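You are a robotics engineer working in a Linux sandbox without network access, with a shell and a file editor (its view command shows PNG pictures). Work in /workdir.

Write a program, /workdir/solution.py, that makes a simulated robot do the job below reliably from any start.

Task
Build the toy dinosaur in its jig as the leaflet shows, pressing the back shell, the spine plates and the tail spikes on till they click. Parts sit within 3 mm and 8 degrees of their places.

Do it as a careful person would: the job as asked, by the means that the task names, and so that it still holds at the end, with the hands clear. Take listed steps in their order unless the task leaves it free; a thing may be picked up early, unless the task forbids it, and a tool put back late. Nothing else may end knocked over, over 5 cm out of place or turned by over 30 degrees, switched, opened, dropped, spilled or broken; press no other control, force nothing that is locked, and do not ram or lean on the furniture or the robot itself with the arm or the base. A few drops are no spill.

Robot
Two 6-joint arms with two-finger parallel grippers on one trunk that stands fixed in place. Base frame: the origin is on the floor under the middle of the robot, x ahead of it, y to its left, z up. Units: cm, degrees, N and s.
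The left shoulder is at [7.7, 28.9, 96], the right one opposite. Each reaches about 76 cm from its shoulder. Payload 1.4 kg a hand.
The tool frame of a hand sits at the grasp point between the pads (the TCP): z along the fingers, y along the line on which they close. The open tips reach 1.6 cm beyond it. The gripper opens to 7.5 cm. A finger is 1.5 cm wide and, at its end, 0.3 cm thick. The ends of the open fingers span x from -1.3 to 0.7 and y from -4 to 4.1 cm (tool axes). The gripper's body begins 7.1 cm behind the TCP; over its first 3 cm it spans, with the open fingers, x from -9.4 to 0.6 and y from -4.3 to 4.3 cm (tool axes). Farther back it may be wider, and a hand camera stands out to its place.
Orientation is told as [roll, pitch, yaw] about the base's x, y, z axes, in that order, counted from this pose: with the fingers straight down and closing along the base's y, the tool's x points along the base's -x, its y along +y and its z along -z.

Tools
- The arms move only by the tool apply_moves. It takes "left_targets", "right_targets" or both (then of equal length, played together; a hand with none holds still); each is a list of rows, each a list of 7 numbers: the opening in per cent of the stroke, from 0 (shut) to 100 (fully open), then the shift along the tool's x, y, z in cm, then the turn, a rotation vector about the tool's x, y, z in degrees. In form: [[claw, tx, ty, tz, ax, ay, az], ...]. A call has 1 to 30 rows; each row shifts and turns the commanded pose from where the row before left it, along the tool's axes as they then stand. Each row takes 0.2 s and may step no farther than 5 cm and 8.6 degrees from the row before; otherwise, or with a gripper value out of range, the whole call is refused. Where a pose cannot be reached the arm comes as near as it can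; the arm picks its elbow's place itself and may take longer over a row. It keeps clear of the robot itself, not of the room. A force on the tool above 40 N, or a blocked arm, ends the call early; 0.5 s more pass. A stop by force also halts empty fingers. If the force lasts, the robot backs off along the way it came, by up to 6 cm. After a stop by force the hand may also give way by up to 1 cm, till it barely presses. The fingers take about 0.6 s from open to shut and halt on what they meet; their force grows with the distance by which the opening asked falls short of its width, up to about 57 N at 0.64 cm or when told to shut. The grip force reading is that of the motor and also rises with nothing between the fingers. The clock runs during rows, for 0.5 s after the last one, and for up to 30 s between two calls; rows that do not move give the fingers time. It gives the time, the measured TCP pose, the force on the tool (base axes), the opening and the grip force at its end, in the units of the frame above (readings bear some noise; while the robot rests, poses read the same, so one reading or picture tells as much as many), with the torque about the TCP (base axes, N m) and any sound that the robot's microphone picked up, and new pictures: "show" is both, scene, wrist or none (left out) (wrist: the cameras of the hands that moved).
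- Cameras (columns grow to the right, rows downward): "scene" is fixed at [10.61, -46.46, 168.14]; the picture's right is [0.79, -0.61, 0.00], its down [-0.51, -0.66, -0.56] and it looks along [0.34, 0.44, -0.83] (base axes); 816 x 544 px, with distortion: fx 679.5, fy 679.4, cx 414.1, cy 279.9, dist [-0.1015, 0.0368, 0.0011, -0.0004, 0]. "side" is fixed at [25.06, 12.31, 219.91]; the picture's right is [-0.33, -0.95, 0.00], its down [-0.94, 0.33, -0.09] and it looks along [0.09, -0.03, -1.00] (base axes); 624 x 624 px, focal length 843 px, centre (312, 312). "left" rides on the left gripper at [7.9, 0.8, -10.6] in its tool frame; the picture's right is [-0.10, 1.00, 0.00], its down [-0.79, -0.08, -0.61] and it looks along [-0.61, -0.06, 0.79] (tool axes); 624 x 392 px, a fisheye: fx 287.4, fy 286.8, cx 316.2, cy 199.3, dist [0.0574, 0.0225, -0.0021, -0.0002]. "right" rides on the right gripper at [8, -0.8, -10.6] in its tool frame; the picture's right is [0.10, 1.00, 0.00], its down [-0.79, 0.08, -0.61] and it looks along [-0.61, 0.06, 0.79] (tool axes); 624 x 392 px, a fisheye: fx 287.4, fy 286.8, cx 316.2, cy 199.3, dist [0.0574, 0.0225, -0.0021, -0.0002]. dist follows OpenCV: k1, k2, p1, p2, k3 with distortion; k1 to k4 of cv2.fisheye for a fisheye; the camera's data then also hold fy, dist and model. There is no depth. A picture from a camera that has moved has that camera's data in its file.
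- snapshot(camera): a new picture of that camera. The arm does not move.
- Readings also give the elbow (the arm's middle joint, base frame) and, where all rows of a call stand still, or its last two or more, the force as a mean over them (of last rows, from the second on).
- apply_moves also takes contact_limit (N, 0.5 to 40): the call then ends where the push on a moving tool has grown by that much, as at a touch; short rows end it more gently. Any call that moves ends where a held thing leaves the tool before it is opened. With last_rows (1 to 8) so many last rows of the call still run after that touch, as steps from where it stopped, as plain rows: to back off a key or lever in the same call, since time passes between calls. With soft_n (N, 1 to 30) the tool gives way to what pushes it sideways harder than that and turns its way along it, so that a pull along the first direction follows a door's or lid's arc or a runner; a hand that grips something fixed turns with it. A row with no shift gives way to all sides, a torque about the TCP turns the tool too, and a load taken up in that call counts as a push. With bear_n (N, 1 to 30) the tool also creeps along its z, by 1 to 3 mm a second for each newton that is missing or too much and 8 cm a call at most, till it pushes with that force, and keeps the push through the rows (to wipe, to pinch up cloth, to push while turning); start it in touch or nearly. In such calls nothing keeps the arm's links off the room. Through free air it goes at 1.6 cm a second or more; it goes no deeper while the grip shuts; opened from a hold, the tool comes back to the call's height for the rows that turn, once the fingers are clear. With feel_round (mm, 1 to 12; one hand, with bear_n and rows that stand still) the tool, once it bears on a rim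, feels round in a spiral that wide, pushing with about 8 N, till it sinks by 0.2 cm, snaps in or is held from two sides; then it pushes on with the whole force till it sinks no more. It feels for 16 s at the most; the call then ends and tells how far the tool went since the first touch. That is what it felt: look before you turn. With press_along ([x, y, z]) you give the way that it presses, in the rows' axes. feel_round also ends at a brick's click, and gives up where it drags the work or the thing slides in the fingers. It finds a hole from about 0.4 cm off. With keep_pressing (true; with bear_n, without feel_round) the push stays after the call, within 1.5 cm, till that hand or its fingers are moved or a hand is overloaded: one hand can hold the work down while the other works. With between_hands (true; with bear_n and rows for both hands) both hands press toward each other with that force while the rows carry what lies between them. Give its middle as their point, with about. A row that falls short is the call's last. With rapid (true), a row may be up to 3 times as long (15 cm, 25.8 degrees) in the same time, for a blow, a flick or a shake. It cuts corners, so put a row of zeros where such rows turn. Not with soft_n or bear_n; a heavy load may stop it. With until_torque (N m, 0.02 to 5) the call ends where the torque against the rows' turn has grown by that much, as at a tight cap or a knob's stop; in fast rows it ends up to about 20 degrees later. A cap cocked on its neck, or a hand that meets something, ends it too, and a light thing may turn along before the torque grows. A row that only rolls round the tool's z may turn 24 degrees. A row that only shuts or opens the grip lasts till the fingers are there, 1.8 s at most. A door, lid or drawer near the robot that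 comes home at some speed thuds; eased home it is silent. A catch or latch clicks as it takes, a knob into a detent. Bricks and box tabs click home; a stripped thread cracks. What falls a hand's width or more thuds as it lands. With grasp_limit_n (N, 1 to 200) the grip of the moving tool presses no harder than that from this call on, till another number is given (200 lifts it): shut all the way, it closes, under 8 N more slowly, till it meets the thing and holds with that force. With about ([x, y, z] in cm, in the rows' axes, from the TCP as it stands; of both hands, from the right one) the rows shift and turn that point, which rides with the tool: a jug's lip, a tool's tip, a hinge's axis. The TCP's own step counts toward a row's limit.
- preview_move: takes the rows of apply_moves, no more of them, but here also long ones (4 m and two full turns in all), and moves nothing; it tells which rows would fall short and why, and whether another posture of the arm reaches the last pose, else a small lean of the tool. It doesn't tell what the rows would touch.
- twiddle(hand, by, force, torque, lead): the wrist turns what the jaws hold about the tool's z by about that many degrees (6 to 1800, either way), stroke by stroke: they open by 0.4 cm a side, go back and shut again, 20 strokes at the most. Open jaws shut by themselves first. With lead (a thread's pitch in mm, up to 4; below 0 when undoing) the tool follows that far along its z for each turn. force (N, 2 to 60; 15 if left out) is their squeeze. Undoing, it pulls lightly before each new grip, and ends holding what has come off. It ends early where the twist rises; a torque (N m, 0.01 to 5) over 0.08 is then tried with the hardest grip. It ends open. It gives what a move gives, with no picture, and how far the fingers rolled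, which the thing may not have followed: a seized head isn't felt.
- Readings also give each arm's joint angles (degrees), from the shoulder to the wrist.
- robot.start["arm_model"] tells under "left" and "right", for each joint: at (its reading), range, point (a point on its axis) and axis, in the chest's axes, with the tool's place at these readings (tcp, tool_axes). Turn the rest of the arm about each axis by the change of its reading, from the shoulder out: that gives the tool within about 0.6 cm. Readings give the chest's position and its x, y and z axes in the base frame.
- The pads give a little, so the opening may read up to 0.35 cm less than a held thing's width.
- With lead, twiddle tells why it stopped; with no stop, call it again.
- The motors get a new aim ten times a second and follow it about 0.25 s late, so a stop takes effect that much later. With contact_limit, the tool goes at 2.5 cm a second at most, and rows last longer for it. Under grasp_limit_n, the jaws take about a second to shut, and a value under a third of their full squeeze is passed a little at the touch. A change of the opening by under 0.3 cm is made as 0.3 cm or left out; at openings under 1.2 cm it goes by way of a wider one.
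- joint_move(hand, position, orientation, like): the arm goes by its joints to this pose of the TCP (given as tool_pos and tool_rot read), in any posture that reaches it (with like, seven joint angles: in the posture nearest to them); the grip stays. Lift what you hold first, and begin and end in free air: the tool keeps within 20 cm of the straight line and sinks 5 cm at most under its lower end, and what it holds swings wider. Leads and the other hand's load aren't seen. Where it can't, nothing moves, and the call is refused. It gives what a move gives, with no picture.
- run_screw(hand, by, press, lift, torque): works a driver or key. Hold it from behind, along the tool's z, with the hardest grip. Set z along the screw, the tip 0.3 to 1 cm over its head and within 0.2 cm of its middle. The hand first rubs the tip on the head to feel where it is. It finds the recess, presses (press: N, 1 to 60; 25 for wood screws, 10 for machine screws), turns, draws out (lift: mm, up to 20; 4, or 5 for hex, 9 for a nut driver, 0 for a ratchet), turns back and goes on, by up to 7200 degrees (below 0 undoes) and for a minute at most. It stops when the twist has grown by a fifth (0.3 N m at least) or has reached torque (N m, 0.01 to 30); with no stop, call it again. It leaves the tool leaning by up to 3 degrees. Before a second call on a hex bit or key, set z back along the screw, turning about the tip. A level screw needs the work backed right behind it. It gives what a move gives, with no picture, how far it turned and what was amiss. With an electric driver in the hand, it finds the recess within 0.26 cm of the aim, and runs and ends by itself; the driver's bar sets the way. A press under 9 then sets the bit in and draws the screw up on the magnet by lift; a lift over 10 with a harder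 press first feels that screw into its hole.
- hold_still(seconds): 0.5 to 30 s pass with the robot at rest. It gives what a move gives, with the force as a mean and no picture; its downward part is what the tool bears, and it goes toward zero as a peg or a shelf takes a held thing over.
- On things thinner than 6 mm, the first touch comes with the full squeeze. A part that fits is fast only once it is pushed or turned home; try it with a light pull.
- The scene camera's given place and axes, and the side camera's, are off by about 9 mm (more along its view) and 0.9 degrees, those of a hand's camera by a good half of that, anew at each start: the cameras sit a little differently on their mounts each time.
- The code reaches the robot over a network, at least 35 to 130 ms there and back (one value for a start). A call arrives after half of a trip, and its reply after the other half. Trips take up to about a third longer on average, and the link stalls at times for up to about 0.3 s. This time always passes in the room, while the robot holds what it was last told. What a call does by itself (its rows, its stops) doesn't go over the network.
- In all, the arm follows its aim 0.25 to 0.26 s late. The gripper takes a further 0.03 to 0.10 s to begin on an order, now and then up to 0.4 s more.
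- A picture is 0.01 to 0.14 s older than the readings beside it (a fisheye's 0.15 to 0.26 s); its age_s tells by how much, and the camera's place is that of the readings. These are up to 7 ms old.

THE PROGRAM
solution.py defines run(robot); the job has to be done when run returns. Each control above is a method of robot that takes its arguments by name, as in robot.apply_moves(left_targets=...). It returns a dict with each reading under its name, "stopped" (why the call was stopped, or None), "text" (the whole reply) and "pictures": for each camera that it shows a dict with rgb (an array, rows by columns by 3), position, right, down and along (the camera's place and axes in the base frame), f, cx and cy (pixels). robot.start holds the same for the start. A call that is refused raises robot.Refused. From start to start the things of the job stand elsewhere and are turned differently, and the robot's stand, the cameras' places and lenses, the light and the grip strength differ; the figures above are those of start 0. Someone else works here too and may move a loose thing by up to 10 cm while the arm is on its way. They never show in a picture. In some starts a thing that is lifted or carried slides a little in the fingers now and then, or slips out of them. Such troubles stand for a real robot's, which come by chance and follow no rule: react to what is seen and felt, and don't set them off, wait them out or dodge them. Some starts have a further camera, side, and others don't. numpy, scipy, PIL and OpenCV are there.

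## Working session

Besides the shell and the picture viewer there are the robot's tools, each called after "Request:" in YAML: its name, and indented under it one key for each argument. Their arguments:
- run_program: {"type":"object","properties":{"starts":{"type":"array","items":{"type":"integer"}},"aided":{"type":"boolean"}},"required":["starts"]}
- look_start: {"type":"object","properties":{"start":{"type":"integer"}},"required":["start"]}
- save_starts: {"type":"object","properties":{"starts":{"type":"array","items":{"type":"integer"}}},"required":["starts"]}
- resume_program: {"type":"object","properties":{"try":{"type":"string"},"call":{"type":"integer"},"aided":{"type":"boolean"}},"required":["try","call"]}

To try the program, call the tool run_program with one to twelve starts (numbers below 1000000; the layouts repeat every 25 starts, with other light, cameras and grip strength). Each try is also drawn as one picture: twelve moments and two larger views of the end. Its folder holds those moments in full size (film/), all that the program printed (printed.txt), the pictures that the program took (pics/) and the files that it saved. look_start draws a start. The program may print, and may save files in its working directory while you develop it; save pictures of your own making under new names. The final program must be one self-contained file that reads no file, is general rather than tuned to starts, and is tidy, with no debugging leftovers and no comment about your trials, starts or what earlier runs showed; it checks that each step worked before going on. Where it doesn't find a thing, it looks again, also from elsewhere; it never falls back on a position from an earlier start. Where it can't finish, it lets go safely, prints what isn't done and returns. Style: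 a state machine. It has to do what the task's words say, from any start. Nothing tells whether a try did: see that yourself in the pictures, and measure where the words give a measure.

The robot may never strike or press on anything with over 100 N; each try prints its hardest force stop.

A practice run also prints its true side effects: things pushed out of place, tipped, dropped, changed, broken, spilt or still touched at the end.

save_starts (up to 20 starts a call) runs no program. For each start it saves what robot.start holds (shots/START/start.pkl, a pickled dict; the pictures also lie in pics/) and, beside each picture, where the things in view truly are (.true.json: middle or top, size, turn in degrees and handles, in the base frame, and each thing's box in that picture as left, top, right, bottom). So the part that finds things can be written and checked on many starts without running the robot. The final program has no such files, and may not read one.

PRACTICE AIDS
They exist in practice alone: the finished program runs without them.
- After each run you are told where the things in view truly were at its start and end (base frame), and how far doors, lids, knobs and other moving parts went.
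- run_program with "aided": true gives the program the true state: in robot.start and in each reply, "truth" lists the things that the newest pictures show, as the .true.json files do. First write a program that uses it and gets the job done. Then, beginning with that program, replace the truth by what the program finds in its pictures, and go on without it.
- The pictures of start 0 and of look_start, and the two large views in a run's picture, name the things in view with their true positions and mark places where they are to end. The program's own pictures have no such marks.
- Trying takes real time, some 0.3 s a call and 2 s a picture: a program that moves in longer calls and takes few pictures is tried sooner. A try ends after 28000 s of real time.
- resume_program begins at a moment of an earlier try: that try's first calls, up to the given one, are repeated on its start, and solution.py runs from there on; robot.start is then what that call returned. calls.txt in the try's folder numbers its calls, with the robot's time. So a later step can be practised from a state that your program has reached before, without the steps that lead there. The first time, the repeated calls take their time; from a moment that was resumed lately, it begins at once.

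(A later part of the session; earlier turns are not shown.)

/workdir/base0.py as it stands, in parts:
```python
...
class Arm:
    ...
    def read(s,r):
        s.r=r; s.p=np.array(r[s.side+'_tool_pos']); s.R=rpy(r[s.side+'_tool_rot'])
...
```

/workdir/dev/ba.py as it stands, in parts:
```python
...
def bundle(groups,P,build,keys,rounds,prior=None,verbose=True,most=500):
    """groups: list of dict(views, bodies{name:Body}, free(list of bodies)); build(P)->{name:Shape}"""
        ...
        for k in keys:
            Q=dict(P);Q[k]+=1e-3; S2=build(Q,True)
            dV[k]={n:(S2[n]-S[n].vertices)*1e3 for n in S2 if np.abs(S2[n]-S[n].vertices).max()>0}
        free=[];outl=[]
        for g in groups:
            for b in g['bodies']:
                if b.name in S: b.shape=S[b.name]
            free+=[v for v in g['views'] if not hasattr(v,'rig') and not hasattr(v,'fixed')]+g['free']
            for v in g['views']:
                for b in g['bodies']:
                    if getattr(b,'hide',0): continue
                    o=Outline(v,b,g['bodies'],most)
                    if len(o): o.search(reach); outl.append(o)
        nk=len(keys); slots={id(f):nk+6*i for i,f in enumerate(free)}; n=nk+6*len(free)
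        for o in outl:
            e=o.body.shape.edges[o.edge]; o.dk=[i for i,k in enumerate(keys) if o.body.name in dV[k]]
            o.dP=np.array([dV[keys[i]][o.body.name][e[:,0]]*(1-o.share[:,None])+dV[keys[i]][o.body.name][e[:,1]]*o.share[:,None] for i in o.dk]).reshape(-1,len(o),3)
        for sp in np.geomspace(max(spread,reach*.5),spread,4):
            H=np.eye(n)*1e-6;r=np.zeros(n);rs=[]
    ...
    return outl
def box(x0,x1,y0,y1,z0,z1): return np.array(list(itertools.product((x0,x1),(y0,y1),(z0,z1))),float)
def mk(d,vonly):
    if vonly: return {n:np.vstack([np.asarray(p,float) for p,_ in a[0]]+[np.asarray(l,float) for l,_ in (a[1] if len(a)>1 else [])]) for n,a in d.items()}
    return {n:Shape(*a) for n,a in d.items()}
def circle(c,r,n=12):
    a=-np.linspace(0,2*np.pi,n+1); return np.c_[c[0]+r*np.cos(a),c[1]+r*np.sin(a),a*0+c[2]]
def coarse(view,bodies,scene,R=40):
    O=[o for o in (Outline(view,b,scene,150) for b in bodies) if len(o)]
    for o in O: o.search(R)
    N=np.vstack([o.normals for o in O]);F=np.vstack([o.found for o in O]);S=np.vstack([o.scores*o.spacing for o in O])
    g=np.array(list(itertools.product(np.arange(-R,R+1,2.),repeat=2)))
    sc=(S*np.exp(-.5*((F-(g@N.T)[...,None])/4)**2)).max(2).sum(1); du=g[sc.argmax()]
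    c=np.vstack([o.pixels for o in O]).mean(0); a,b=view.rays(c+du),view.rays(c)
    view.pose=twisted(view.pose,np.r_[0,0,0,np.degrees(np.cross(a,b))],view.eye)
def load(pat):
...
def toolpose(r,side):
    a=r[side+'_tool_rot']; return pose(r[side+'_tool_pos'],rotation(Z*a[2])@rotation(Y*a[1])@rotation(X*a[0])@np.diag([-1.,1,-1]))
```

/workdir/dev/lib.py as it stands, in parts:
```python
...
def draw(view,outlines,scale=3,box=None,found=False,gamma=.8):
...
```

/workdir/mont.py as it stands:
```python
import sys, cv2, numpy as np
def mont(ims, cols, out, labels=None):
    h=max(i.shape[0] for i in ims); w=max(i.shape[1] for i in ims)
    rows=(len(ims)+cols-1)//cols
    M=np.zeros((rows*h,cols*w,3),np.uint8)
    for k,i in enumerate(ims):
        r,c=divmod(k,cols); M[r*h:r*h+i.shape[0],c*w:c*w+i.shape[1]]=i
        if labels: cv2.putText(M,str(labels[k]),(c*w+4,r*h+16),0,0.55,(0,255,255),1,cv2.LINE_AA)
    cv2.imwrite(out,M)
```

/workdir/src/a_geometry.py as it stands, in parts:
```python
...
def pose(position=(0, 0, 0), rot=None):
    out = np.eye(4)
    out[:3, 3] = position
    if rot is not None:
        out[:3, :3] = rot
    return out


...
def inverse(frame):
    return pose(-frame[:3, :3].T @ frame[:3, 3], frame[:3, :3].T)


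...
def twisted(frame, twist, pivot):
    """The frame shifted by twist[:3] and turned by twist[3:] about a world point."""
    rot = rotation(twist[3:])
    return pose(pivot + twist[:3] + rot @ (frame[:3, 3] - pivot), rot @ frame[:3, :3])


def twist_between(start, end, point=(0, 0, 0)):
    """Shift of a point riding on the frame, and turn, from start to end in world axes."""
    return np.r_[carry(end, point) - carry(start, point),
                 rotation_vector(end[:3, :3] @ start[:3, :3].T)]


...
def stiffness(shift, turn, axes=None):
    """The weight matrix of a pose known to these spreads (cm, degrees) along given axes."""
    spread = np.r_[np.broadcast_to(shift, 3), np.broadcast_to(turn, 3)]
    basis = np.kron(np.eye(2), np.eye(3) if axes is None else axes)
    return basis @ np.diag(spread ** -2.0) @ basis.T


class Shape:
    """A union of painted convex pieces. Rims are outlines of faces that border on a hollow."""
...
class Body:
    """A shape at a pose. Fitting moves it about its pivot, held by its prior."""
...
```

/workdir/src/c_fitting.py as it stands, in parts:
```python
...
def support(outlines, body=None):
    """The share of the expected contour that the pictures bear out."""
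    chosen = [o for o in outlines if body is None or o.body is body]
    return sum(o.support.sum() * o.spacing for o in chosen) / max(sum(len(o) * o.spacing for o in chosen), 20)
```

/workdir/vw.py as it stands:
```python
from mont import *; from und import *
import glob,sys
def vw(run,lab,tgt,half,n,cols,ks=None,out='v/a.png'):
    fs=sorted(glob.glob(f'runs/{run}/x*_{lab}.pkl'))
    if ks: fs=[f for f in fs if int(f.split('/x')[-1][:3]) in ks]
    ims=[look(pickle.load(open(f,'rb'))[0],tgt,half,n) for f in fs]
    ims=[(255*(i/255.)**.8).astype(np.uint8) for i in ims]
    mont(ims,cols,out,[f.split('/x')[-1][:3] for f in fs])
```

View /workdir/v/a.png

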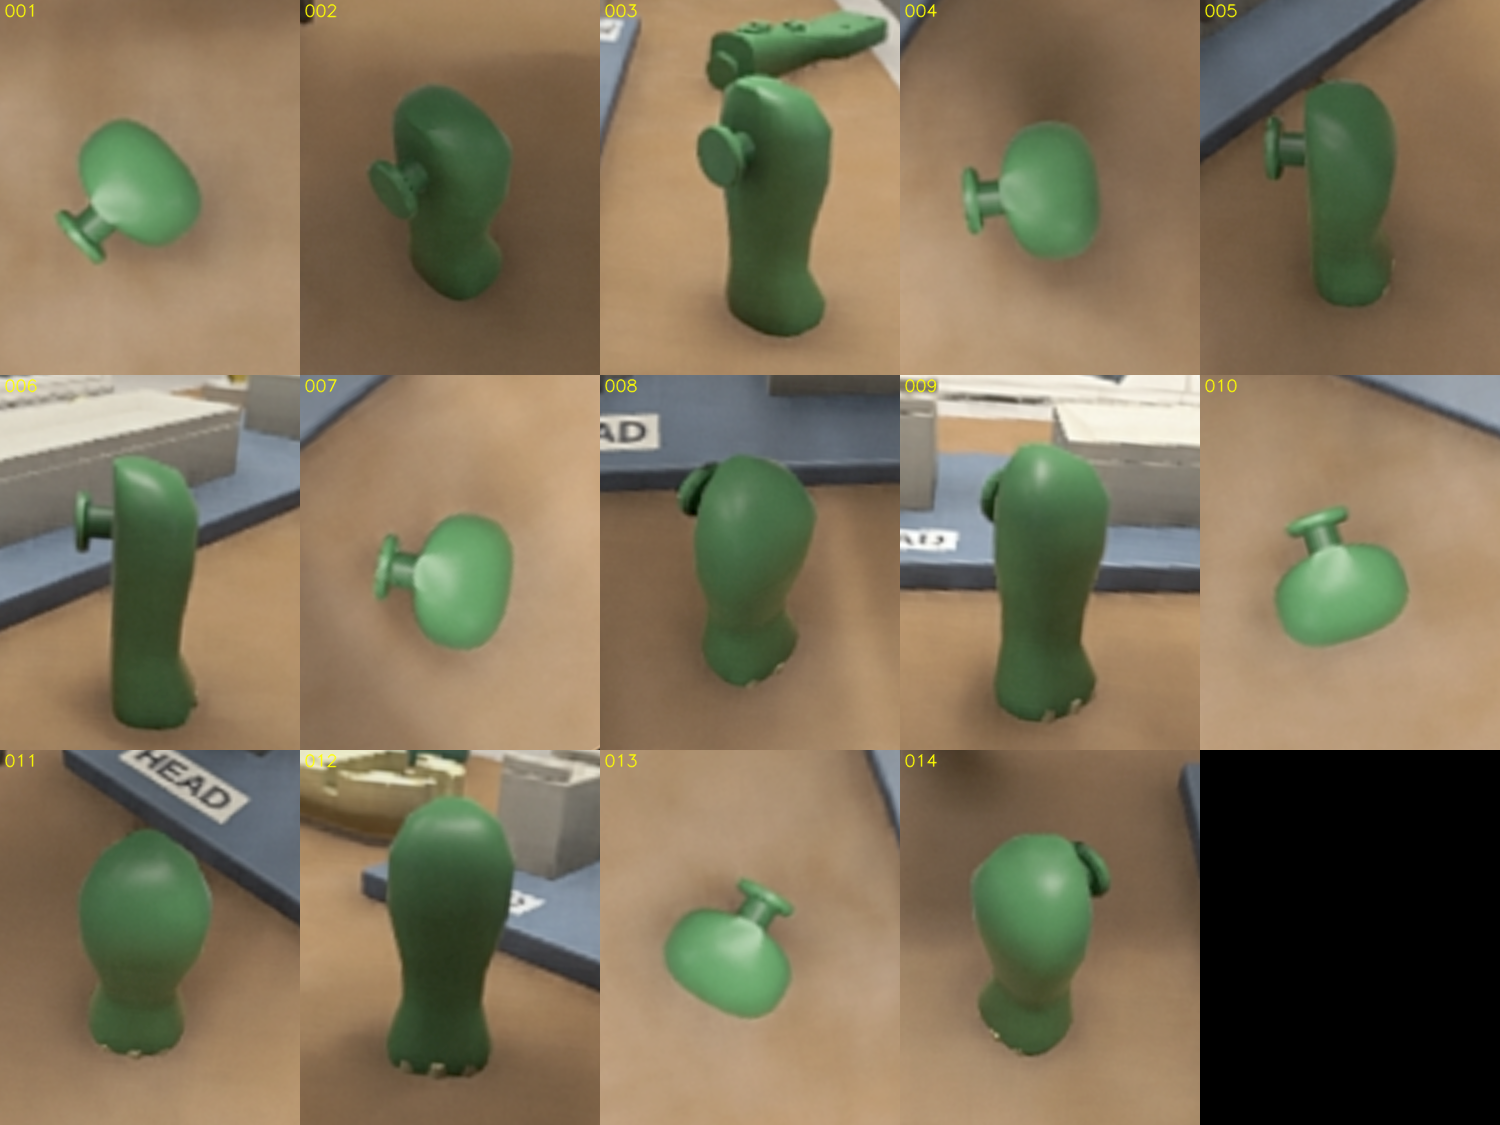

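View /workdir/v/b.png

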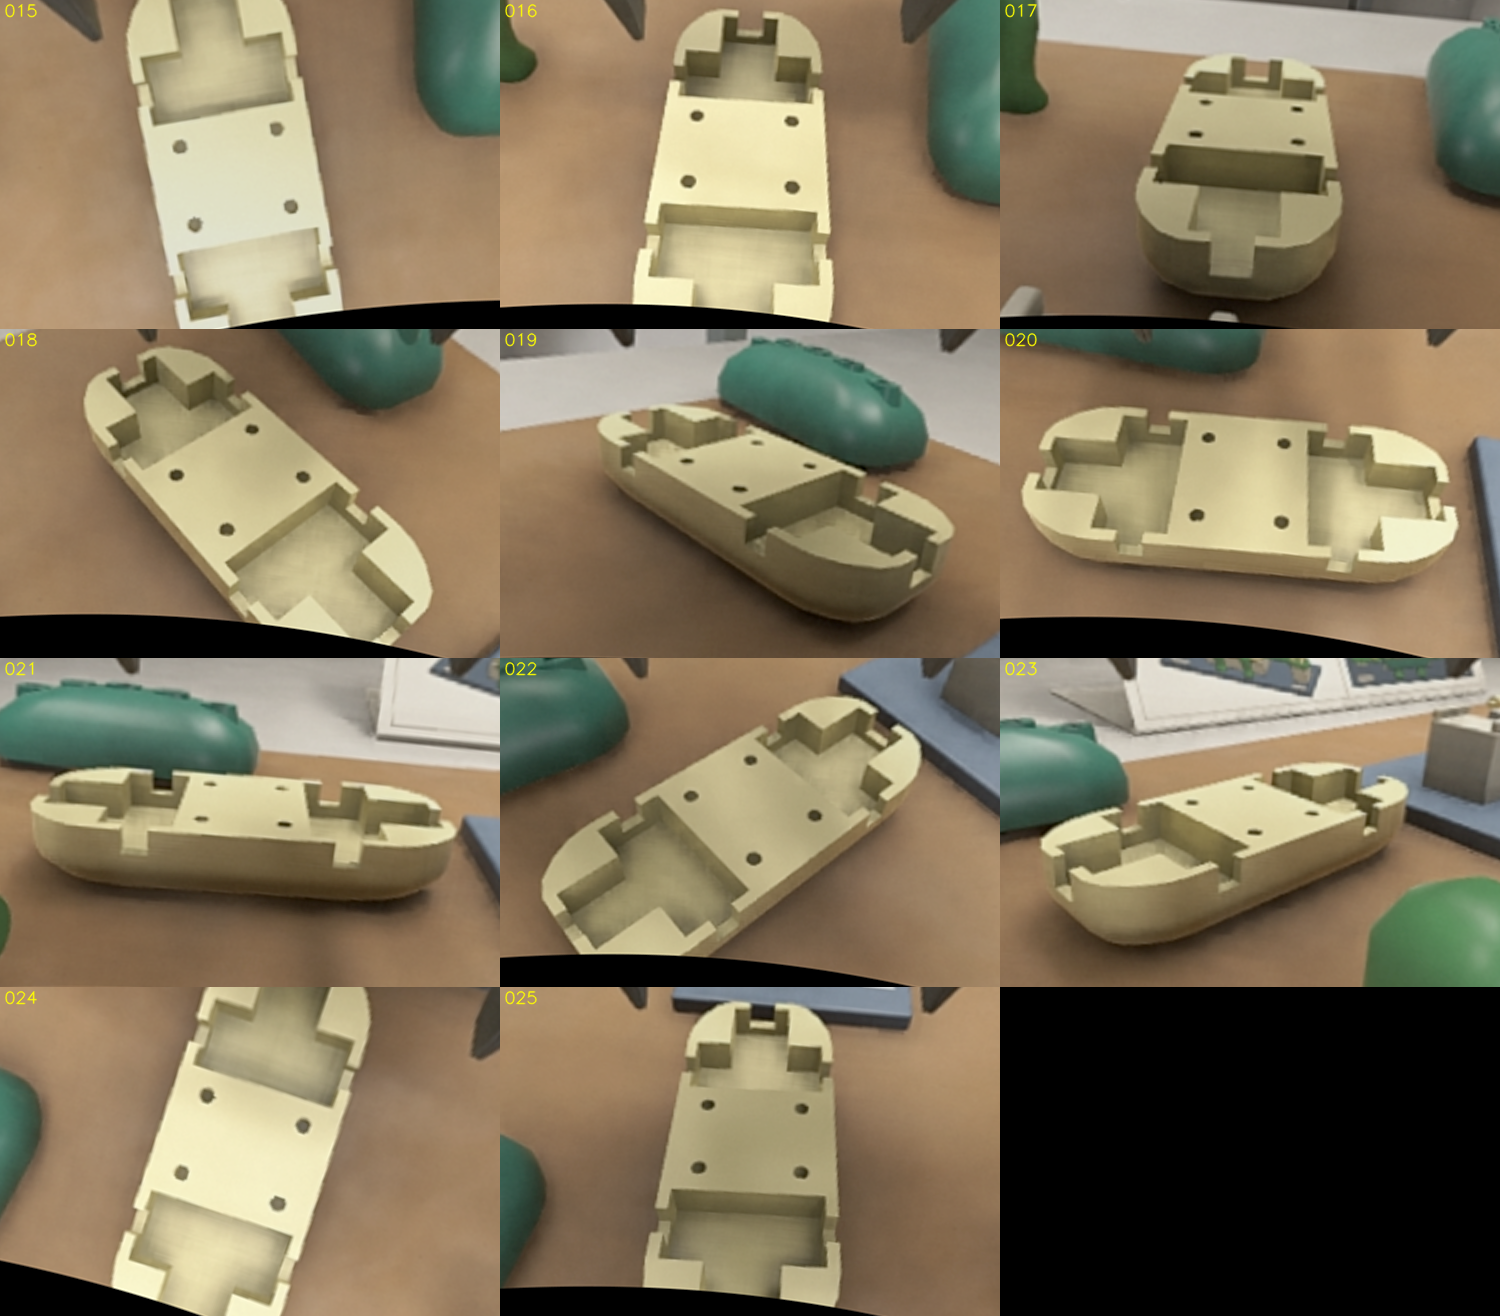

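```bash
cd /workdir && ls runs/006_start11 | grep pkl | tr '\n' ' '; python3 -c "
from vw import *
vw('006_start11','jig',(36,9,75.5),(9,6),500,3)"; python3 -c "
from vw import *
vw('006_start11','rack',(43.5,-23.5,75),(10,6),500,3,out='v/b.png')"
```

```text
x001_back.pkl x002_back.pkl x003_back.pkl x004_back.pkl x005_back.pkl x006_back.pkl x007_back.pkl x008_back.pkl x009_back.pkl x010_back.pkl x011_back.pkl x012_back.pkl x013_jig.pkl x014_jig.pkl x015_jig.pkl x016_jig.pkl x017_jig.pkl x018_jig.pkl x019_jig.pkl x020_jig.pkl x021_jig.pkl x022_jig.pkl x023_jig.pkl x024_jigh.pkl x025_jigh.pkl x026_jigh.pkl x027_jigh.pkl x028_jigh.pkl x029_jigh.pkl x030_jigh.pkl x031_jigh.pkl x032_jigh.pkl x033_jigh.pkl x034_jigh.pkl x035_jigt.pkl x036_jigt.pkl x037_jigt.pkl x038_jigt.pkl x039_jigt.pkl x040_jigt.pkl x041_jigt.pkl x042_jigt.pkl x043_jigt.pkl x044_jigt.pkl x045_rack.pkl x046_rack.pkl x047_rack.pkl x048_rack.pkl x049_rack.pkl x050_rack.pkl x051_rack.pkl x052_rack.pkl x053_rack.pkl x054_rack.pkl x055_rack.pkl x056_rack.pkl x057_rack.pkl 
```

View /workdir/v/a.png

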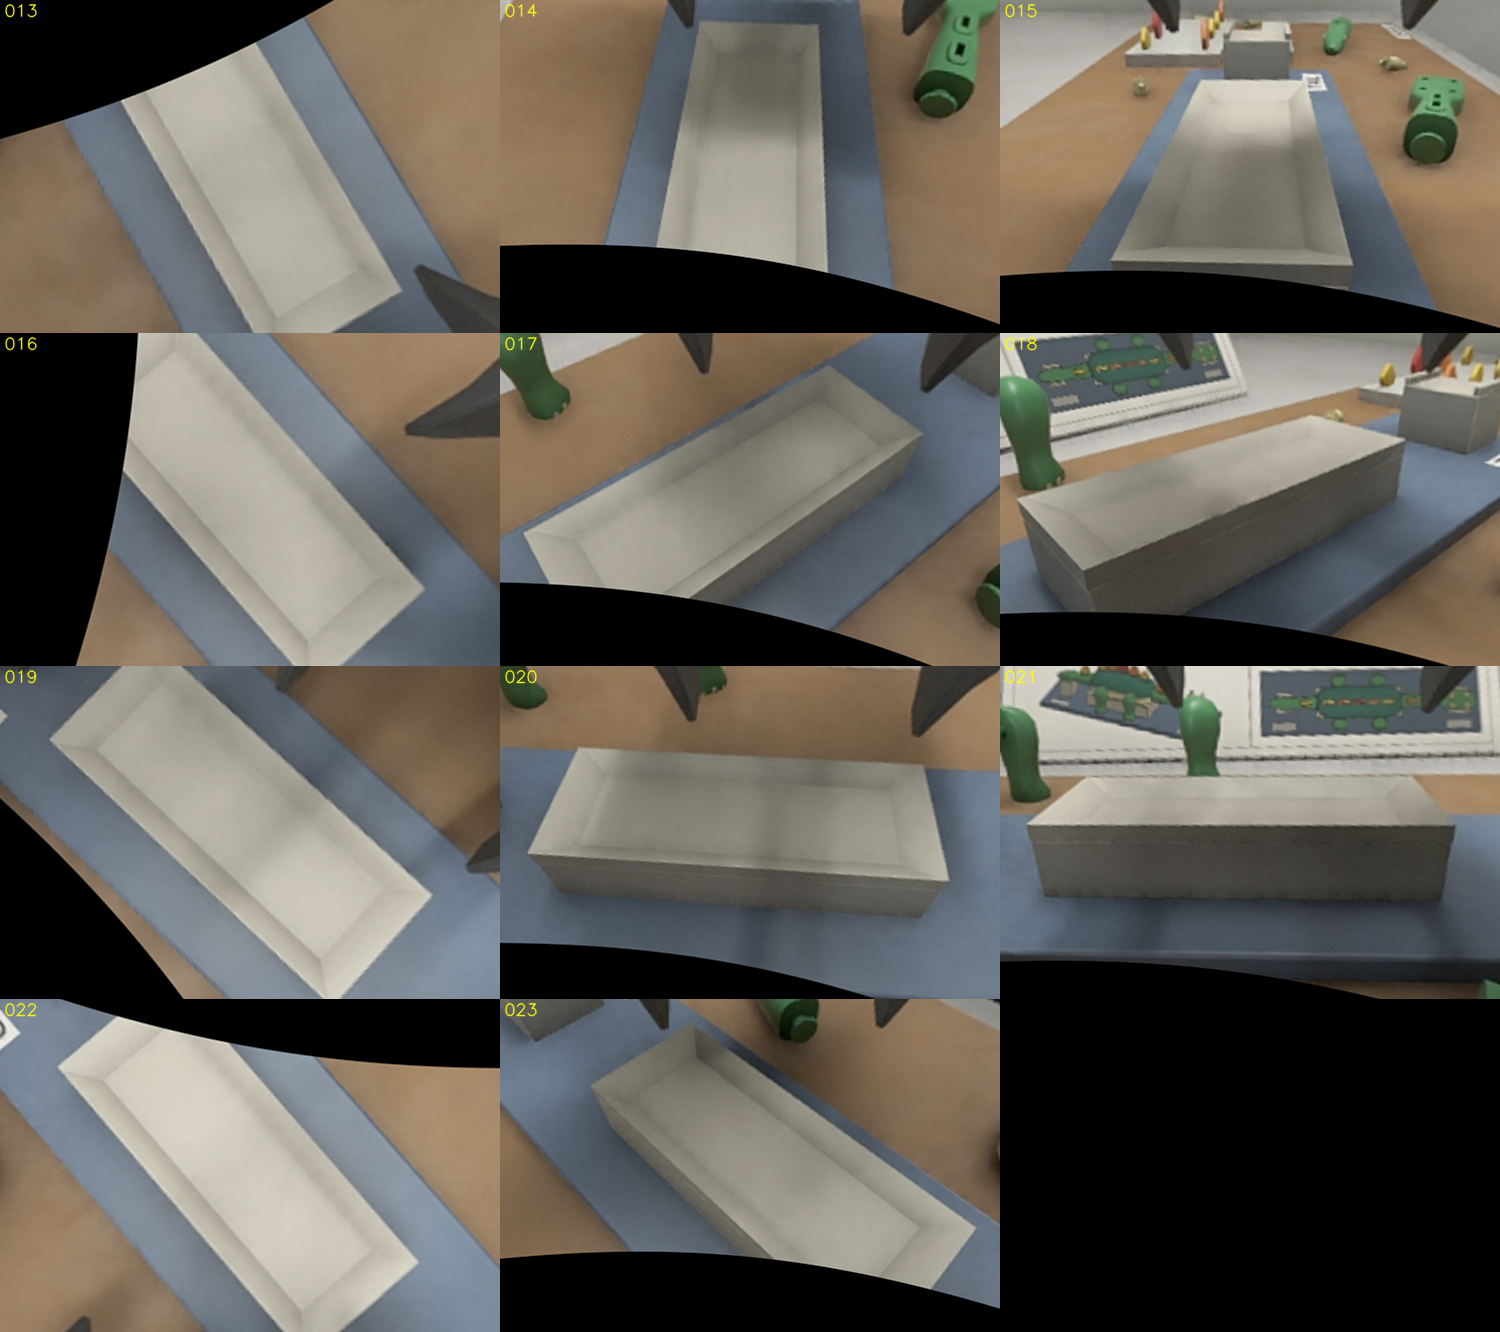

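View /workdir/v/b.png

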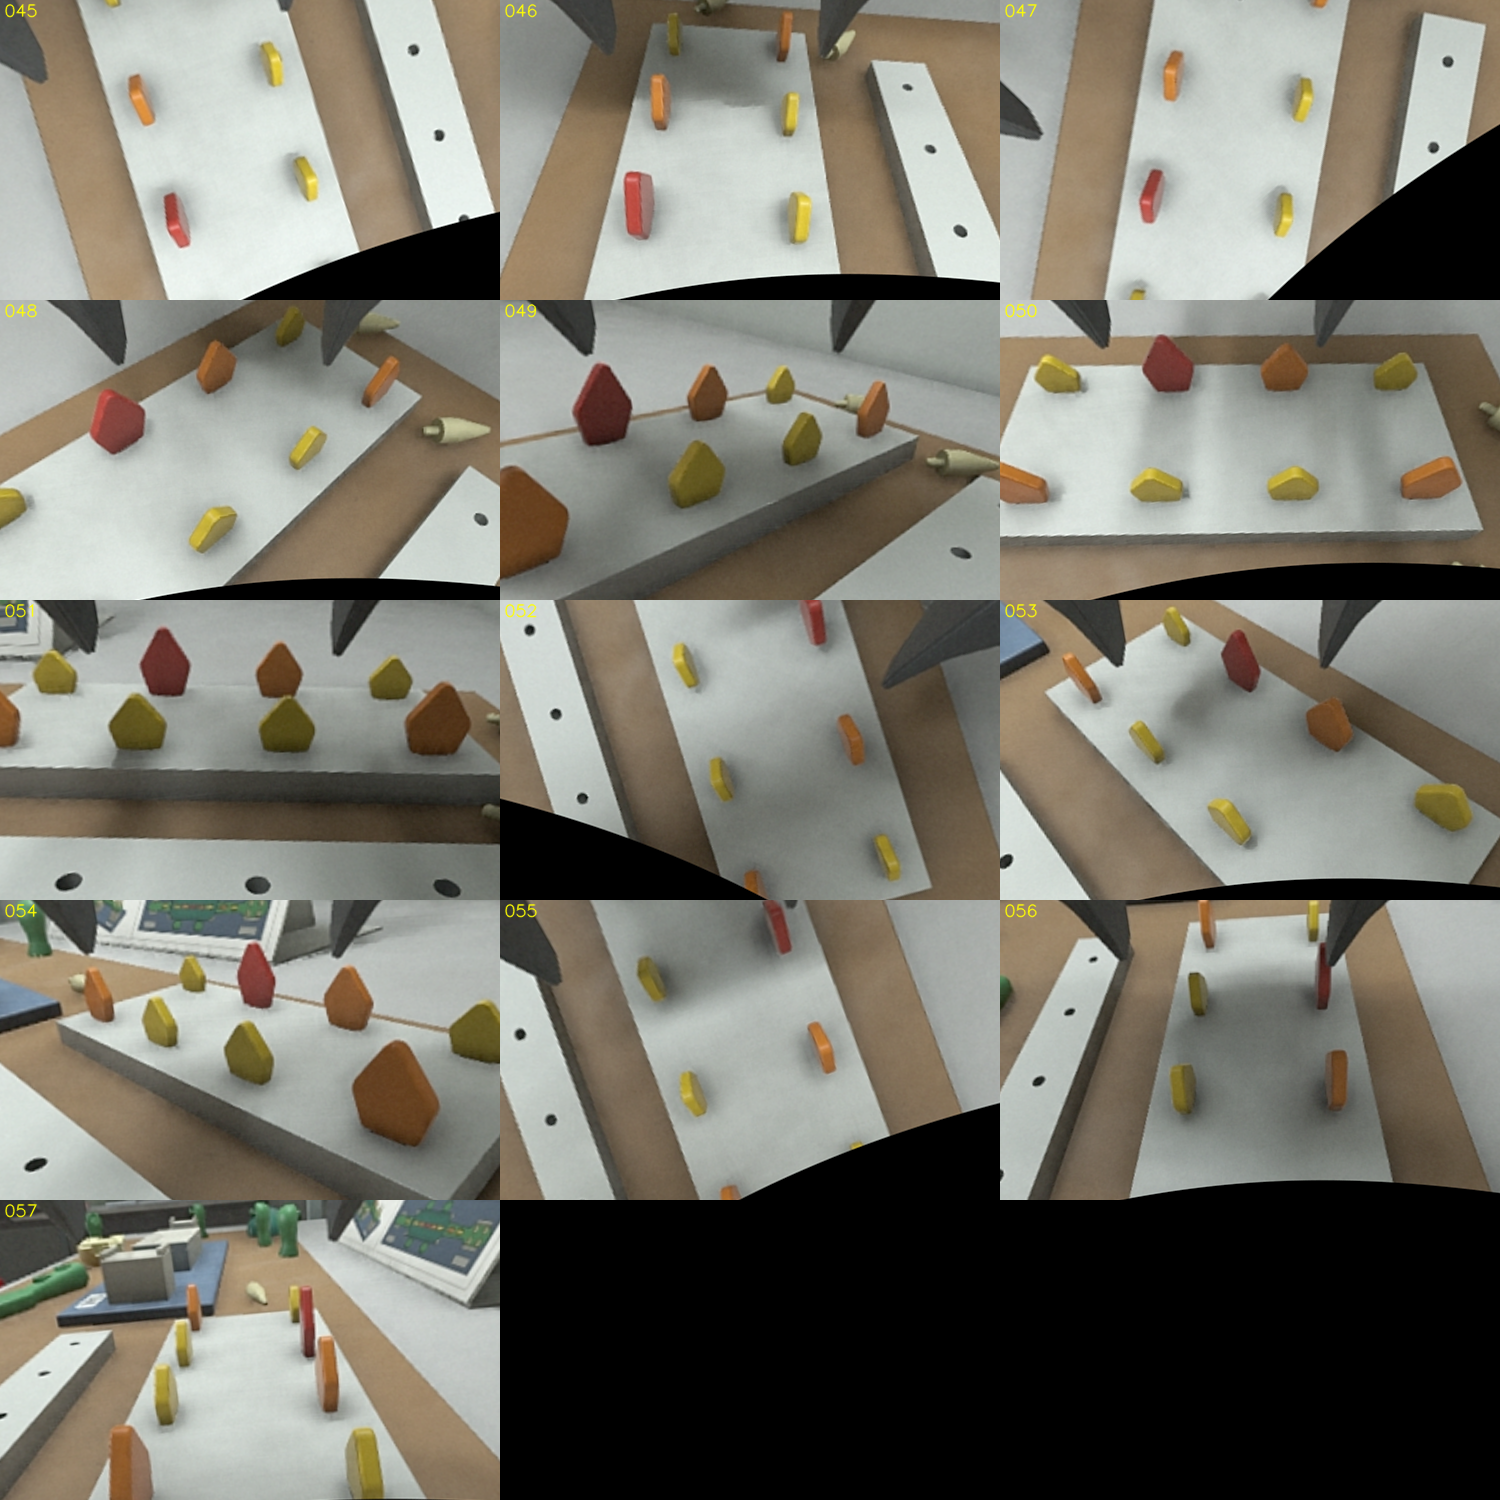

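```bash
cd /workdir && python3 - <<'E'
import json,glob
for s in (11,7):
    seen={}
    for f in glob.glob(f'shots/{s}/pics/*.true.json'):
        d=json.load(open(f))
        for t in (d if isinstance(d,list) else d.get('things',d)):
            seen[json.dumps({k:v for k,v in t.items() if k!='box'})]=1
    for k in sorted(seen): print(k)
E
```

```text
{"name": "back shell", "centre": [47.9, 36.4, 74.9], "size": [13.6, 5.4, 4.2], "yaw": -103.0, "tilt": 0, "foot_top_z": [72.8, 77.0]}
{"name": "belly shell", "centre": [24.8, 22.1, 74.1], "size": [13.6, 5.4, 2.6], "yaw": -78.0, "tilt": 0, "foot_top_z": [72.8, 75.4]}
{"name": "dinosaur head", "centre": [28.3, -21.8, 74.1], "size": [8.5, 2.3, 2.7], "yaw": -104.0, "tilt": 0, "foot_top_z": [72.8, 75.5]}
{"name": "dinosaur leg", "centre": [19.0, 37.9, 75.6], "size": [2.5, 2.7, 5.7], "yaw": 31.0, "tilt": 0, "foot_top_z": [72.8, 78.5]}
{"name": "dinosaur leg", "centre": [36.2, 39.7, 75.6], "size": [2.5, 2.7, 5.7], "yaw": -87.0, "tilt": 0, "foot_top_z": [72.8, 78.5]}
{"name": "dinosaur leg", "centre": [46.3, 24.0, 75.6], "size": [2.5, 2.7, 5.7], "yaw": -111.0, "tilt": 0, "foot_top_z": [72.8, 78.5]}
{"name": "dinosaur leg", "centre": [49.1, 13.4, 75.6], "size": [2.5, 2.7, 5.7], "yaw": 125.0, "tilt": 0, "foot_top_z": [72.8, 78.5]}
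{"name": "dinosaur tail", "centre": [25.2, -1.1, 74.1], "size": [12.9, 3.2, 2.6], "yaw": -111.0, "tilt": 0, "foot_top_z": [72.8, 75.4]}
{"name": "large spine plate", "centre": [46.5, -21.0, 75.2], "size": [2.2, 0.5, 3.7], "yaw": -90.0, "tilt": 0, "foot_top_z": [73.3, 77.0]}
{"name": "medium spine plate", "centre": [41.0, -16.0, 74.9], "size": [2.1, 0.5, 3.2], "yaw": -90.0, "tilt": 0, "foot_top_z": [73.3, 76.5]}
{"name": "medium spine plate", "centre": [41.0, -31.0, 74.9], "size": [2.1, 0.5, 3.2], "yaw": -90.0, "tilt": 0, "foot_top_z": [73.3, 76.5]}
{"name": "medium spine plate", "centre": [46.5, -26.0, 74.9], "size": [2.1, 0.5, 3.2], "yaw": -90.0, "tilt": 0, "foot_top_z": [73.3, 76.5]}
{"name": "small spine plate", "centre": [41.0, -21.0, 74.6], "size": [1.9, 0.5, 2.6], "yaw": -90.0, "tilt": 0, "foot_top_z": [73.3, 75.9]}
{"name": "small spine plate", "centre": [41.0, -26.0, 74.6], "size": [1.9, 0.5, 2.6], "yaw": -90.0, "tilt": 0, "foot_top_z": [73.3, 75.9]}
{"name": "small spine plate", "centre": [46.5, -16.0, 74.6], "size": [1.9, 0.5, 2.6], "yaw": -90.0, "tilt": 0, "foot_top_z": [73.3, 75.9]}
{"name": "small spine plate", "centre": [46.5, -31.0, 74.6], "size": [1.9, 0.5, 2.6], "yaw": -90.0, "tilt": 0, "foot_top_z": [73.3, 75.9]}
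{"name": "back shell", "centre": [61.5, 46.6, 74.9], "size": [13.6, 5.4, 4.2], "yaw": -96.0, "tilt": 0, "foot_top_z": [72.8, 77.0]}
{"name": "belly shell", "centre": [51.5, 39.5, 74.1], "size": [13.6, 5.4, 2.6], "yaw": -86.0, "tilt": 0, "foot_top_z": [72.8, 75.4]}
{"name": "dinosaur head", "centre": [44.7, -32.1, 73.9], "size": [8.5, 2.3, 2.7], "yaw": 92.0, "tilt": 3, "foot_top_z": [72.3, 75.5]}
{"name": "dinosaur leg", "centre": [34.5, 47.1, 75.6], "size": [2.5, 2.7, 5.7], "yaw": 27.0, "tilt": 0, "foot_top_z": [72.8, 78.5]}
{"name": "dinosaur leg", "centre": [37.9, 33.8, 75.6], "size": [2.5, 2.7, 5.7], "yaw": 2.0, "tilt": 0, "foot_top_z": [72.8, 78.5]}
{"name": "dinosaur leg", "centre": [40.6, 23.0, 75.6], "size": [2.5, 2.7, 5.7], "yaw": 129.0, "tilt": 0, "foot_top_z": [72.8, 78.5]}
{"name": "dinosaur leg", "centre": [40.9, 43.9, 75.6], "size": [2.5, 2.7, 5.7], "yaw": -9.0, "tilt": 0, "foot_top_z": [72.8, 78.5]}
{"name": "dinosaur tail", "centre": [37.3, 1.5, 74.1], "size": [12.9, 3.2, 2.6], "yaw": -129.0, "tilt": 0, "foot_top_z": [72.8, 75.4]}
{"name": "large spine plate", "centre": [61.5, -16.0, 75.2], "size": [2.2, 0.5, 3.7], "yaw": -90.0, "tilt": 0, "foot_top_z": [73.3, 77.0]}
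{"name": "medium spine plate", "centre": [56.0, -11.0, 74.9], "size": [2.1, 0.5, 3.2], "yaw": -90.0, "tilt": 0, "foot_top_z": [73.3, 76.5]}
{"name": "medium spine plate", "centre": [56.0, -26.0, 74.9], "size": [2.1, 0.5, 3.2], "yaw": -90.0, "tilt": 0, "foot_top_z": [73.3, 76.5]}
{"name": "medium spine plate", "centre": [61.5, -21.0, 74.9], "size": [2.1, 0.5, 3.2], "yaw": -90.0, "tilt": 0, "foot_top_z": [73.3, 76.5]}
{"name": "small spine plate", "centre": [56.0, -16.0, 74.6], "size": [1.9, 0.5, 2.6], "yaw": -90.0, "tilt": 0, "foot_top_z": [73.3, 75.9]}
{"name": "small spine plate", "centre": [56.0, -21.0, 74.6], "size": [1.9, 0.5, 2.6], "yaw": -90.0, "tilt": 0, "foot_top_z": [73.3, 75.9]}
{"name": "small spine plate", "centre": [61.5, -11.0, 74.6], "size": [1.9, 0.5, 2.6], "yaw": -90.0, "tilt": 0, "foot_top_z": [73.3, 75.9]}
{"name": "small spine plate", "centre": [61.5, -26.0, 74.6], "size": [1.9, 0.5, 2.6], "yaw": -90.0, "tilt": 0, "foot_top_z": [73.3, 75.9]}
```

```bash
cd /workdir/dev && cat > ../src/b1_models.py <<'E'


# ---------------------------------------------------------------- shapes

def box(x0, x1, y0, y1, z0, z1):
    return np.array(list(itertools.product((x0, x1), (y0, y1), (z0, z1))), float)


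def loft(rings, paint):
    return [(np.vstack(pair), paint) for pair in zip(rings, rings[1:])]


def circle(centre, radius, corners=12):
    """A level circle that runs clockwise, as the rim of a hole does."""
    angle = -np.linspace(0, 2 * np.pi, corners + 1)
    return np.asarray(centre, float) + radius * np.c_[np.cos(angle), np.sin(angle), 0 * angle]


def rectangle(x0, x1, y0, y1, z):
    return np.array([(x0, y0, z), (x1, y0, z), (x1, y1, z), (x0, y1, z), (x0, y0, z)], float)


# Per level z of a finger: its back edge (x) and its inner and outer face (y).
FINGER_LEVELS = [(1.63, -0.42, 0, 0.36), (0.9, -1.05, 0, 0.47), (0.2, -1.62, 0, 0.58), (-0.52, -2.1, 0, 0.69),
                 (-2.33, -3.87, 0.14, 1.43), (-3.25, -4.7, 0.22, 1.8), (-4.15, -5.95, 0.3, 2.17),
                 (-5.9, -9.4, 0.45, 2.7)]
FINGERS = [Shape(loft([box(back, 0.42, side * inner, side * outer, z, z)[::2]
                       for z, back, inner, outer in FINGER_LEVELS], DARK)) for side in (1, -1)]
PALM = Shape([(box(-9.4, 0.6, -4.4, 4.4, -11, -6.9), DARK), (box(-9, 0.8, -6.4, 6.4, -7, -5.6), DARK)])


def gripper(tool, width):
    return [Body(FINGERS[0], tool @ pose(Y * width / 2), "finger"),
            Body(FINGERS[1], tool @ pose(-Y * width / 2), "finger"), Body(PALM, tool, "palm")]
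E
python3 - <<'E'
s=open('ba.py').read()
import re
s=s.replace("def box(x0,x1,y0,y1,z0,z1): return np.array(list(itertools.product((x0,x1),(y0,y1),(z0,z1))),float)\n","")
a=s.index("def circle("); b=s.index("def coarse(")
s=s[:a]+s[b:]
s+='''
def mounts(V):
    for side in ('left','right'):
        W=[v for v in V if v.side==side]
        if not W: continue
        M=[]
        for v in W[::max(1,len(W)//5)]:
            keep=v.pose,v.prior; v.pose=inverse(toolpose(v.r,side))@v.read; v.prior=(v.pose.copy(),stiffness(.4,.4)); v.blockers=[]
            G=gripper(np.eye(4),v.r[side+'_width']); fit([(v,b) for b in G[:2]],[v],G,(20,10,4)); M.append(v.pose); v.pose,v.prior=keep
        m=twisted(M[0],np.median([twist_between(M[0],k) for k in M],0),M[0][:3,3])
        for v in W: v.mount=m; attach(v)
def attach(v):
    if hasattr(v,'mount'): v.blockers=gripper(v.pose@inverse(v.mount),v.r[v.side+'_width'])
def locate(v,B,scene=None,R=40):
    scene=scene or B
    attach(v); coarse(v,B,scene,R)
    for r in (20,10,5): attach(v); O=fit([(v,b) for b in B],[v],scene,(r,))
    attach(v); return support(O)
'''
s=s.replace("            for v in g['views']:\n","            for v in g['views']:\n                attach(v)\n")
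open('ba.py','w').write(s)
E
cat > m_static.py <<'E'
from ba import *
P=pickle.load(open('static1.pkl','rb'))[0]
P={k:v*1.015 for k,v in P.items()}
P.update(px=10.5,py=-30,pt=.25)
for n,w,h in (('S',.95,1.9),('M',1.05,2.5),('L',1.1,3.0)): P.update({n+'b':.7,n+'w':w,n+'h':.4*h,n+'t':.15,n+'H':h})
SL=[('S',0,5),('L',0,0),('M',0,-5),('S',0,-10),('M',-5.5,5),('S',-5.5,0),('S',-5.5,-5),('M',-5.5,-10)]
def build(P,vonly=False):
    p=type('p',(),P)
    jig=[(box(-p.cx,p.cx,-p.cy,p.cy,p.bz,p.cz),WHITE),(box(p.bx0,p.bx1,p.by0,p.by1,0,p.bz),BLUE),
      (box(-p.hx,p.hx,p.hy0,p.hy1,p.bz,p.hz),WHITE),(box(-p.tx,p.tx,p.ty0,p.ty1,p.bz,p.tz),WHITE)]
    for s in (1,-1):
        jig+=[(box(s*p.hx,s*(p.hx-p.hw),p.hy0,p.hy1,p.hz,p.hz+p.hr),WHITE),(box(s*p.tx,s*(p.tx-p.tw),p.ty0,p.ty1,p.tz,p.tz+p.tr),WHITE)]
    jig+=[(box(p.l1x0,p.l1x1,p.l1y0,p.l1y1,p.bz,p.bz+.01),WHITE),(box(p.l2x0,p.l2x1,p.l2y0,p.l2y1,p.bz,p.bz+.01),WHITE)]
    jr=[(rectangle(-p.cx,p.cx,-p.cy,p.cy,p.cz),Z)]
    for x,y0,y1,z in ((p.hx-p.hw,p.hy0,p.hy1,p.hz),(p.tx-p.tw,p.ty0,p.ty1,p.tz)):
        r=rectangle(-x,x,y0,y1,z); jr+=[(r[:2],Z),(r[2:4],Z)]
    mat=[(box(p.mx0,p.mx1,p.my0,p.my1,-.8,0),MAT),(box(p.l3x0,p.l3x1,p.l3y0,p.l3y1,0,.01),WHITE)]
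    racks=[(box(p.rx0,p.rx1,p.ry0,p.ry1,0,p.rz),WHITE),(box(p.sx0,p.sx1,p.sy0,p.sy1,0,p.sz),WHITE)]
    holes=[(circle((p.shx,p.shy+k*p.shp,p.sz),p.shr),Z) for k in (-1.5,-.5,.5,1.5)]+[(rectangle(p.rx0,p.rx1,p.ry0,p.ry1,p.rz),Z),(rectangle(p.sx0,p.sx1,p.sy0,p.sy1,p.sz),Z)]
    pl=[]
    for n,dx,dy in SL:
        pts=[(p.px+dx+sx*p.pt,p.py+dy+sy*y,p.rz+z) for sx in (1,-1) for sy in (1,-1) for y,z in ((P[n+'b'],0),(P[n+'w'],P[n+'h']),(P[n+'t'],P[n+'H']))]
        pl.append((np.array(pts),dict(S=YELLOW,M=ORANGE,L=RED)[n]))
    return mk(dict(jig=(jig,jr),mat=(mat,),racks=(racks,holes),plates=(pl,)),vonly)
if __name__=='__main__':
    V=load('007_start11/x*wide.pkl')
    V2=load('006_start11/x*jig*.pkl')+load('006_start11/x*rack.pkl')+load('007_start11/x*spikeA.pkl')[::2]
    for v in V2: v.balance=[w.balance for w in V if w.side==v.side][0]
    mounts(V+V2)
    S=build(P); B=[Body(S[n],pose((36,9,72.8)),n) for n in S]
    sup=[locate(v,B) for v in V+V2]; print(np.round(sup,2))
    W=[v for v,s in zip(V+V2,sup) if s>.4]
    for v in W: v.prior=(v.pose.copy(),stiffness(3,6))
    G=[dict(views=W,bodies=B,free=[])]
    O=bundle(G,P,build,list(P),[(8,2),(6,1.2),(4,.8),(4,.8),(4,.8)])
    mont([draw(v,[o for o in O if o.view is v],1.2,(0,0,624,392)) for v in [W[k] for k in (3,20,30,40,-12,-8)]],2,'../v/a.png')
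    pickle.dump((P,{v.name:v.pose for v in W}),open('static2.pkl','wb'))
E
time python3 m_static.py
```

```text
[0.71 0.69 0.74 0.7  0.71 0.7  0.65 0.74 0.77 0.74 0.61 0.6  0.62 0.78 0.66 0.66 0.63 0.62 0.72 0.62 0.81 0.79 0.76 0.81 0.77 0.6  0.73 0.59 0.49 0.73 0.71 0.77 0.77
 0.7  0.74 0.71 0.57 0.74 0.6  0.52 0.73 0.72 0.62 0.27 0.09 0.47 0.22 0.6  0.45 0.4  0.68 0.44 0.6  0.47 0.62 0.49 0.41 0.52 0.46 0.61 0.48 0.48 0.54 0.48 0.44 0.56
 0.47 0.58 0.46 0.42 0.46 0.57 0.47]
reach 8 rms 0.550 support 0.732
reach 6 rms 0.365 support 0.735
reach 4 rms 0.285 support 0.716
reach 4 rms 0.283 support 0.717
reach 4 rms 0.282 support 0.717
mx0 -17.448, mx1 15.399, my0 -47.197, my1 38.729, bx0 -5.443, bx1 5.419, by0 -19.453, by1 15.954, bz 1.008, cx 2.607, cy 6.865, cz 3.794, hx 1.642, hy0 11.041, hy1 13.508, hz 4.208, hr 0.502, hw 0.354, tx 2.187, ty0 -17.990, ty1 -14.332, tz 4.210, tr 0.466, tw 0.342, l1x0 -4.722, l1x1 -3.304, l1y0 10.213, l1y1 14.235, l2x0 -4.717, l2x1 -3.294, l2y0 -18.019, l2y1 -14.008, l3x0 -17.038, l3x1 -15.607, l3y0 -45.780, l3y1 -36.767, rx0 3.508, rx1 11.969, ry0 -42.742, ry1 -23.777, rz 1.179, sx0 -2.999, sx1 -0.001, sy0 -40.752, sy1 -24.760, sz 1.195, shx -1.503, shy -32.763, shp 3.997, shr 0.260, px 10.501, py -30.764, pt 0.204, Sb 0.694, Sw 0.938, Sh 0.884, St 0.155, SH 1.883, Mb 0.697, Mw 1.049, Mh 1.140, Mt 0.162, MH 2.435, Lb 0.697, Lw 1.097, Lh 1.377, Lt 0.175, LH 2.955
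real	0m22.062s
user	0m21.399s
sys	0m0.463s
```

View /workdir/v/a.png

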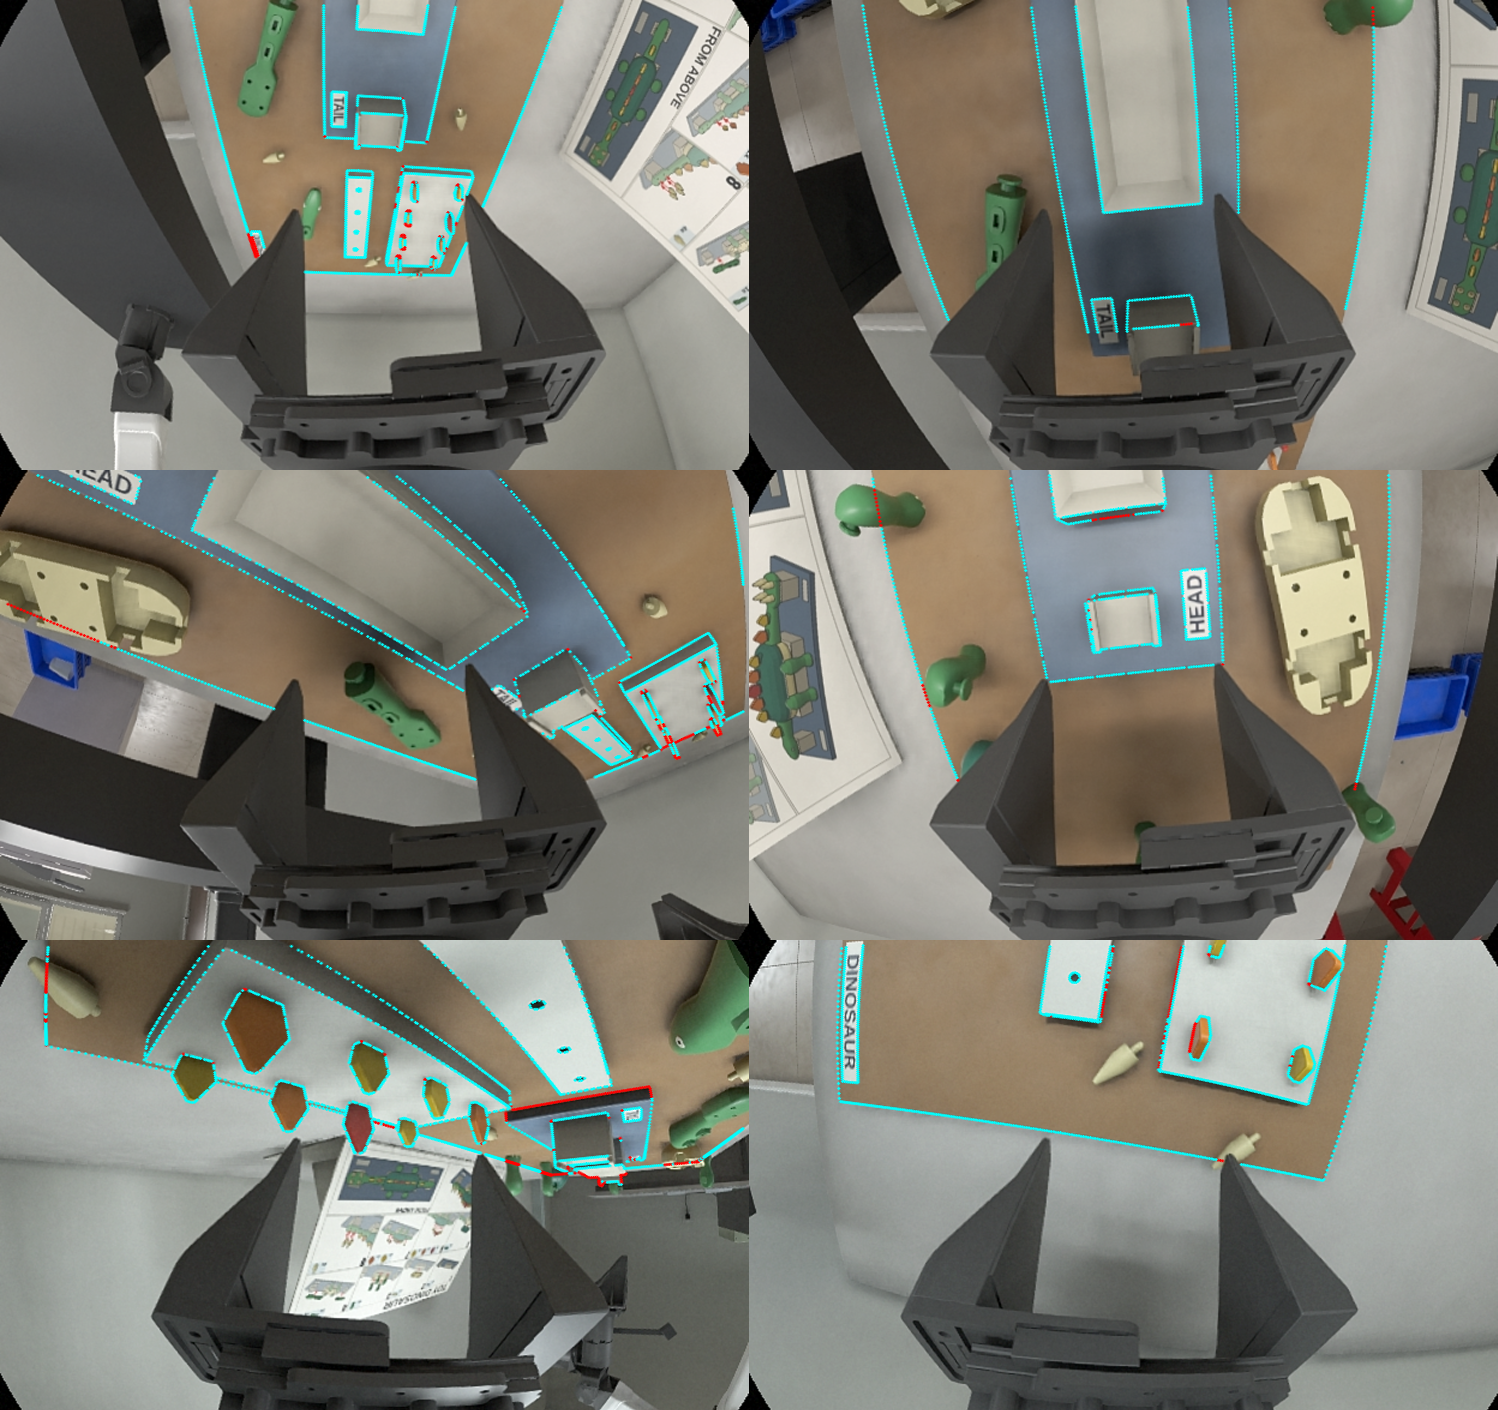

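```bash
cd /workdir && python3 -c "
from vw import *
vw('006_start7','head',(44.7,-32.1,73.9),(5.5,3.8),375,4)
vw('006_start7','tail',(37.3,1.5,74.1),(7.5,4.8),500,3,out='v/b.png')"
```

```text
(no output)
```

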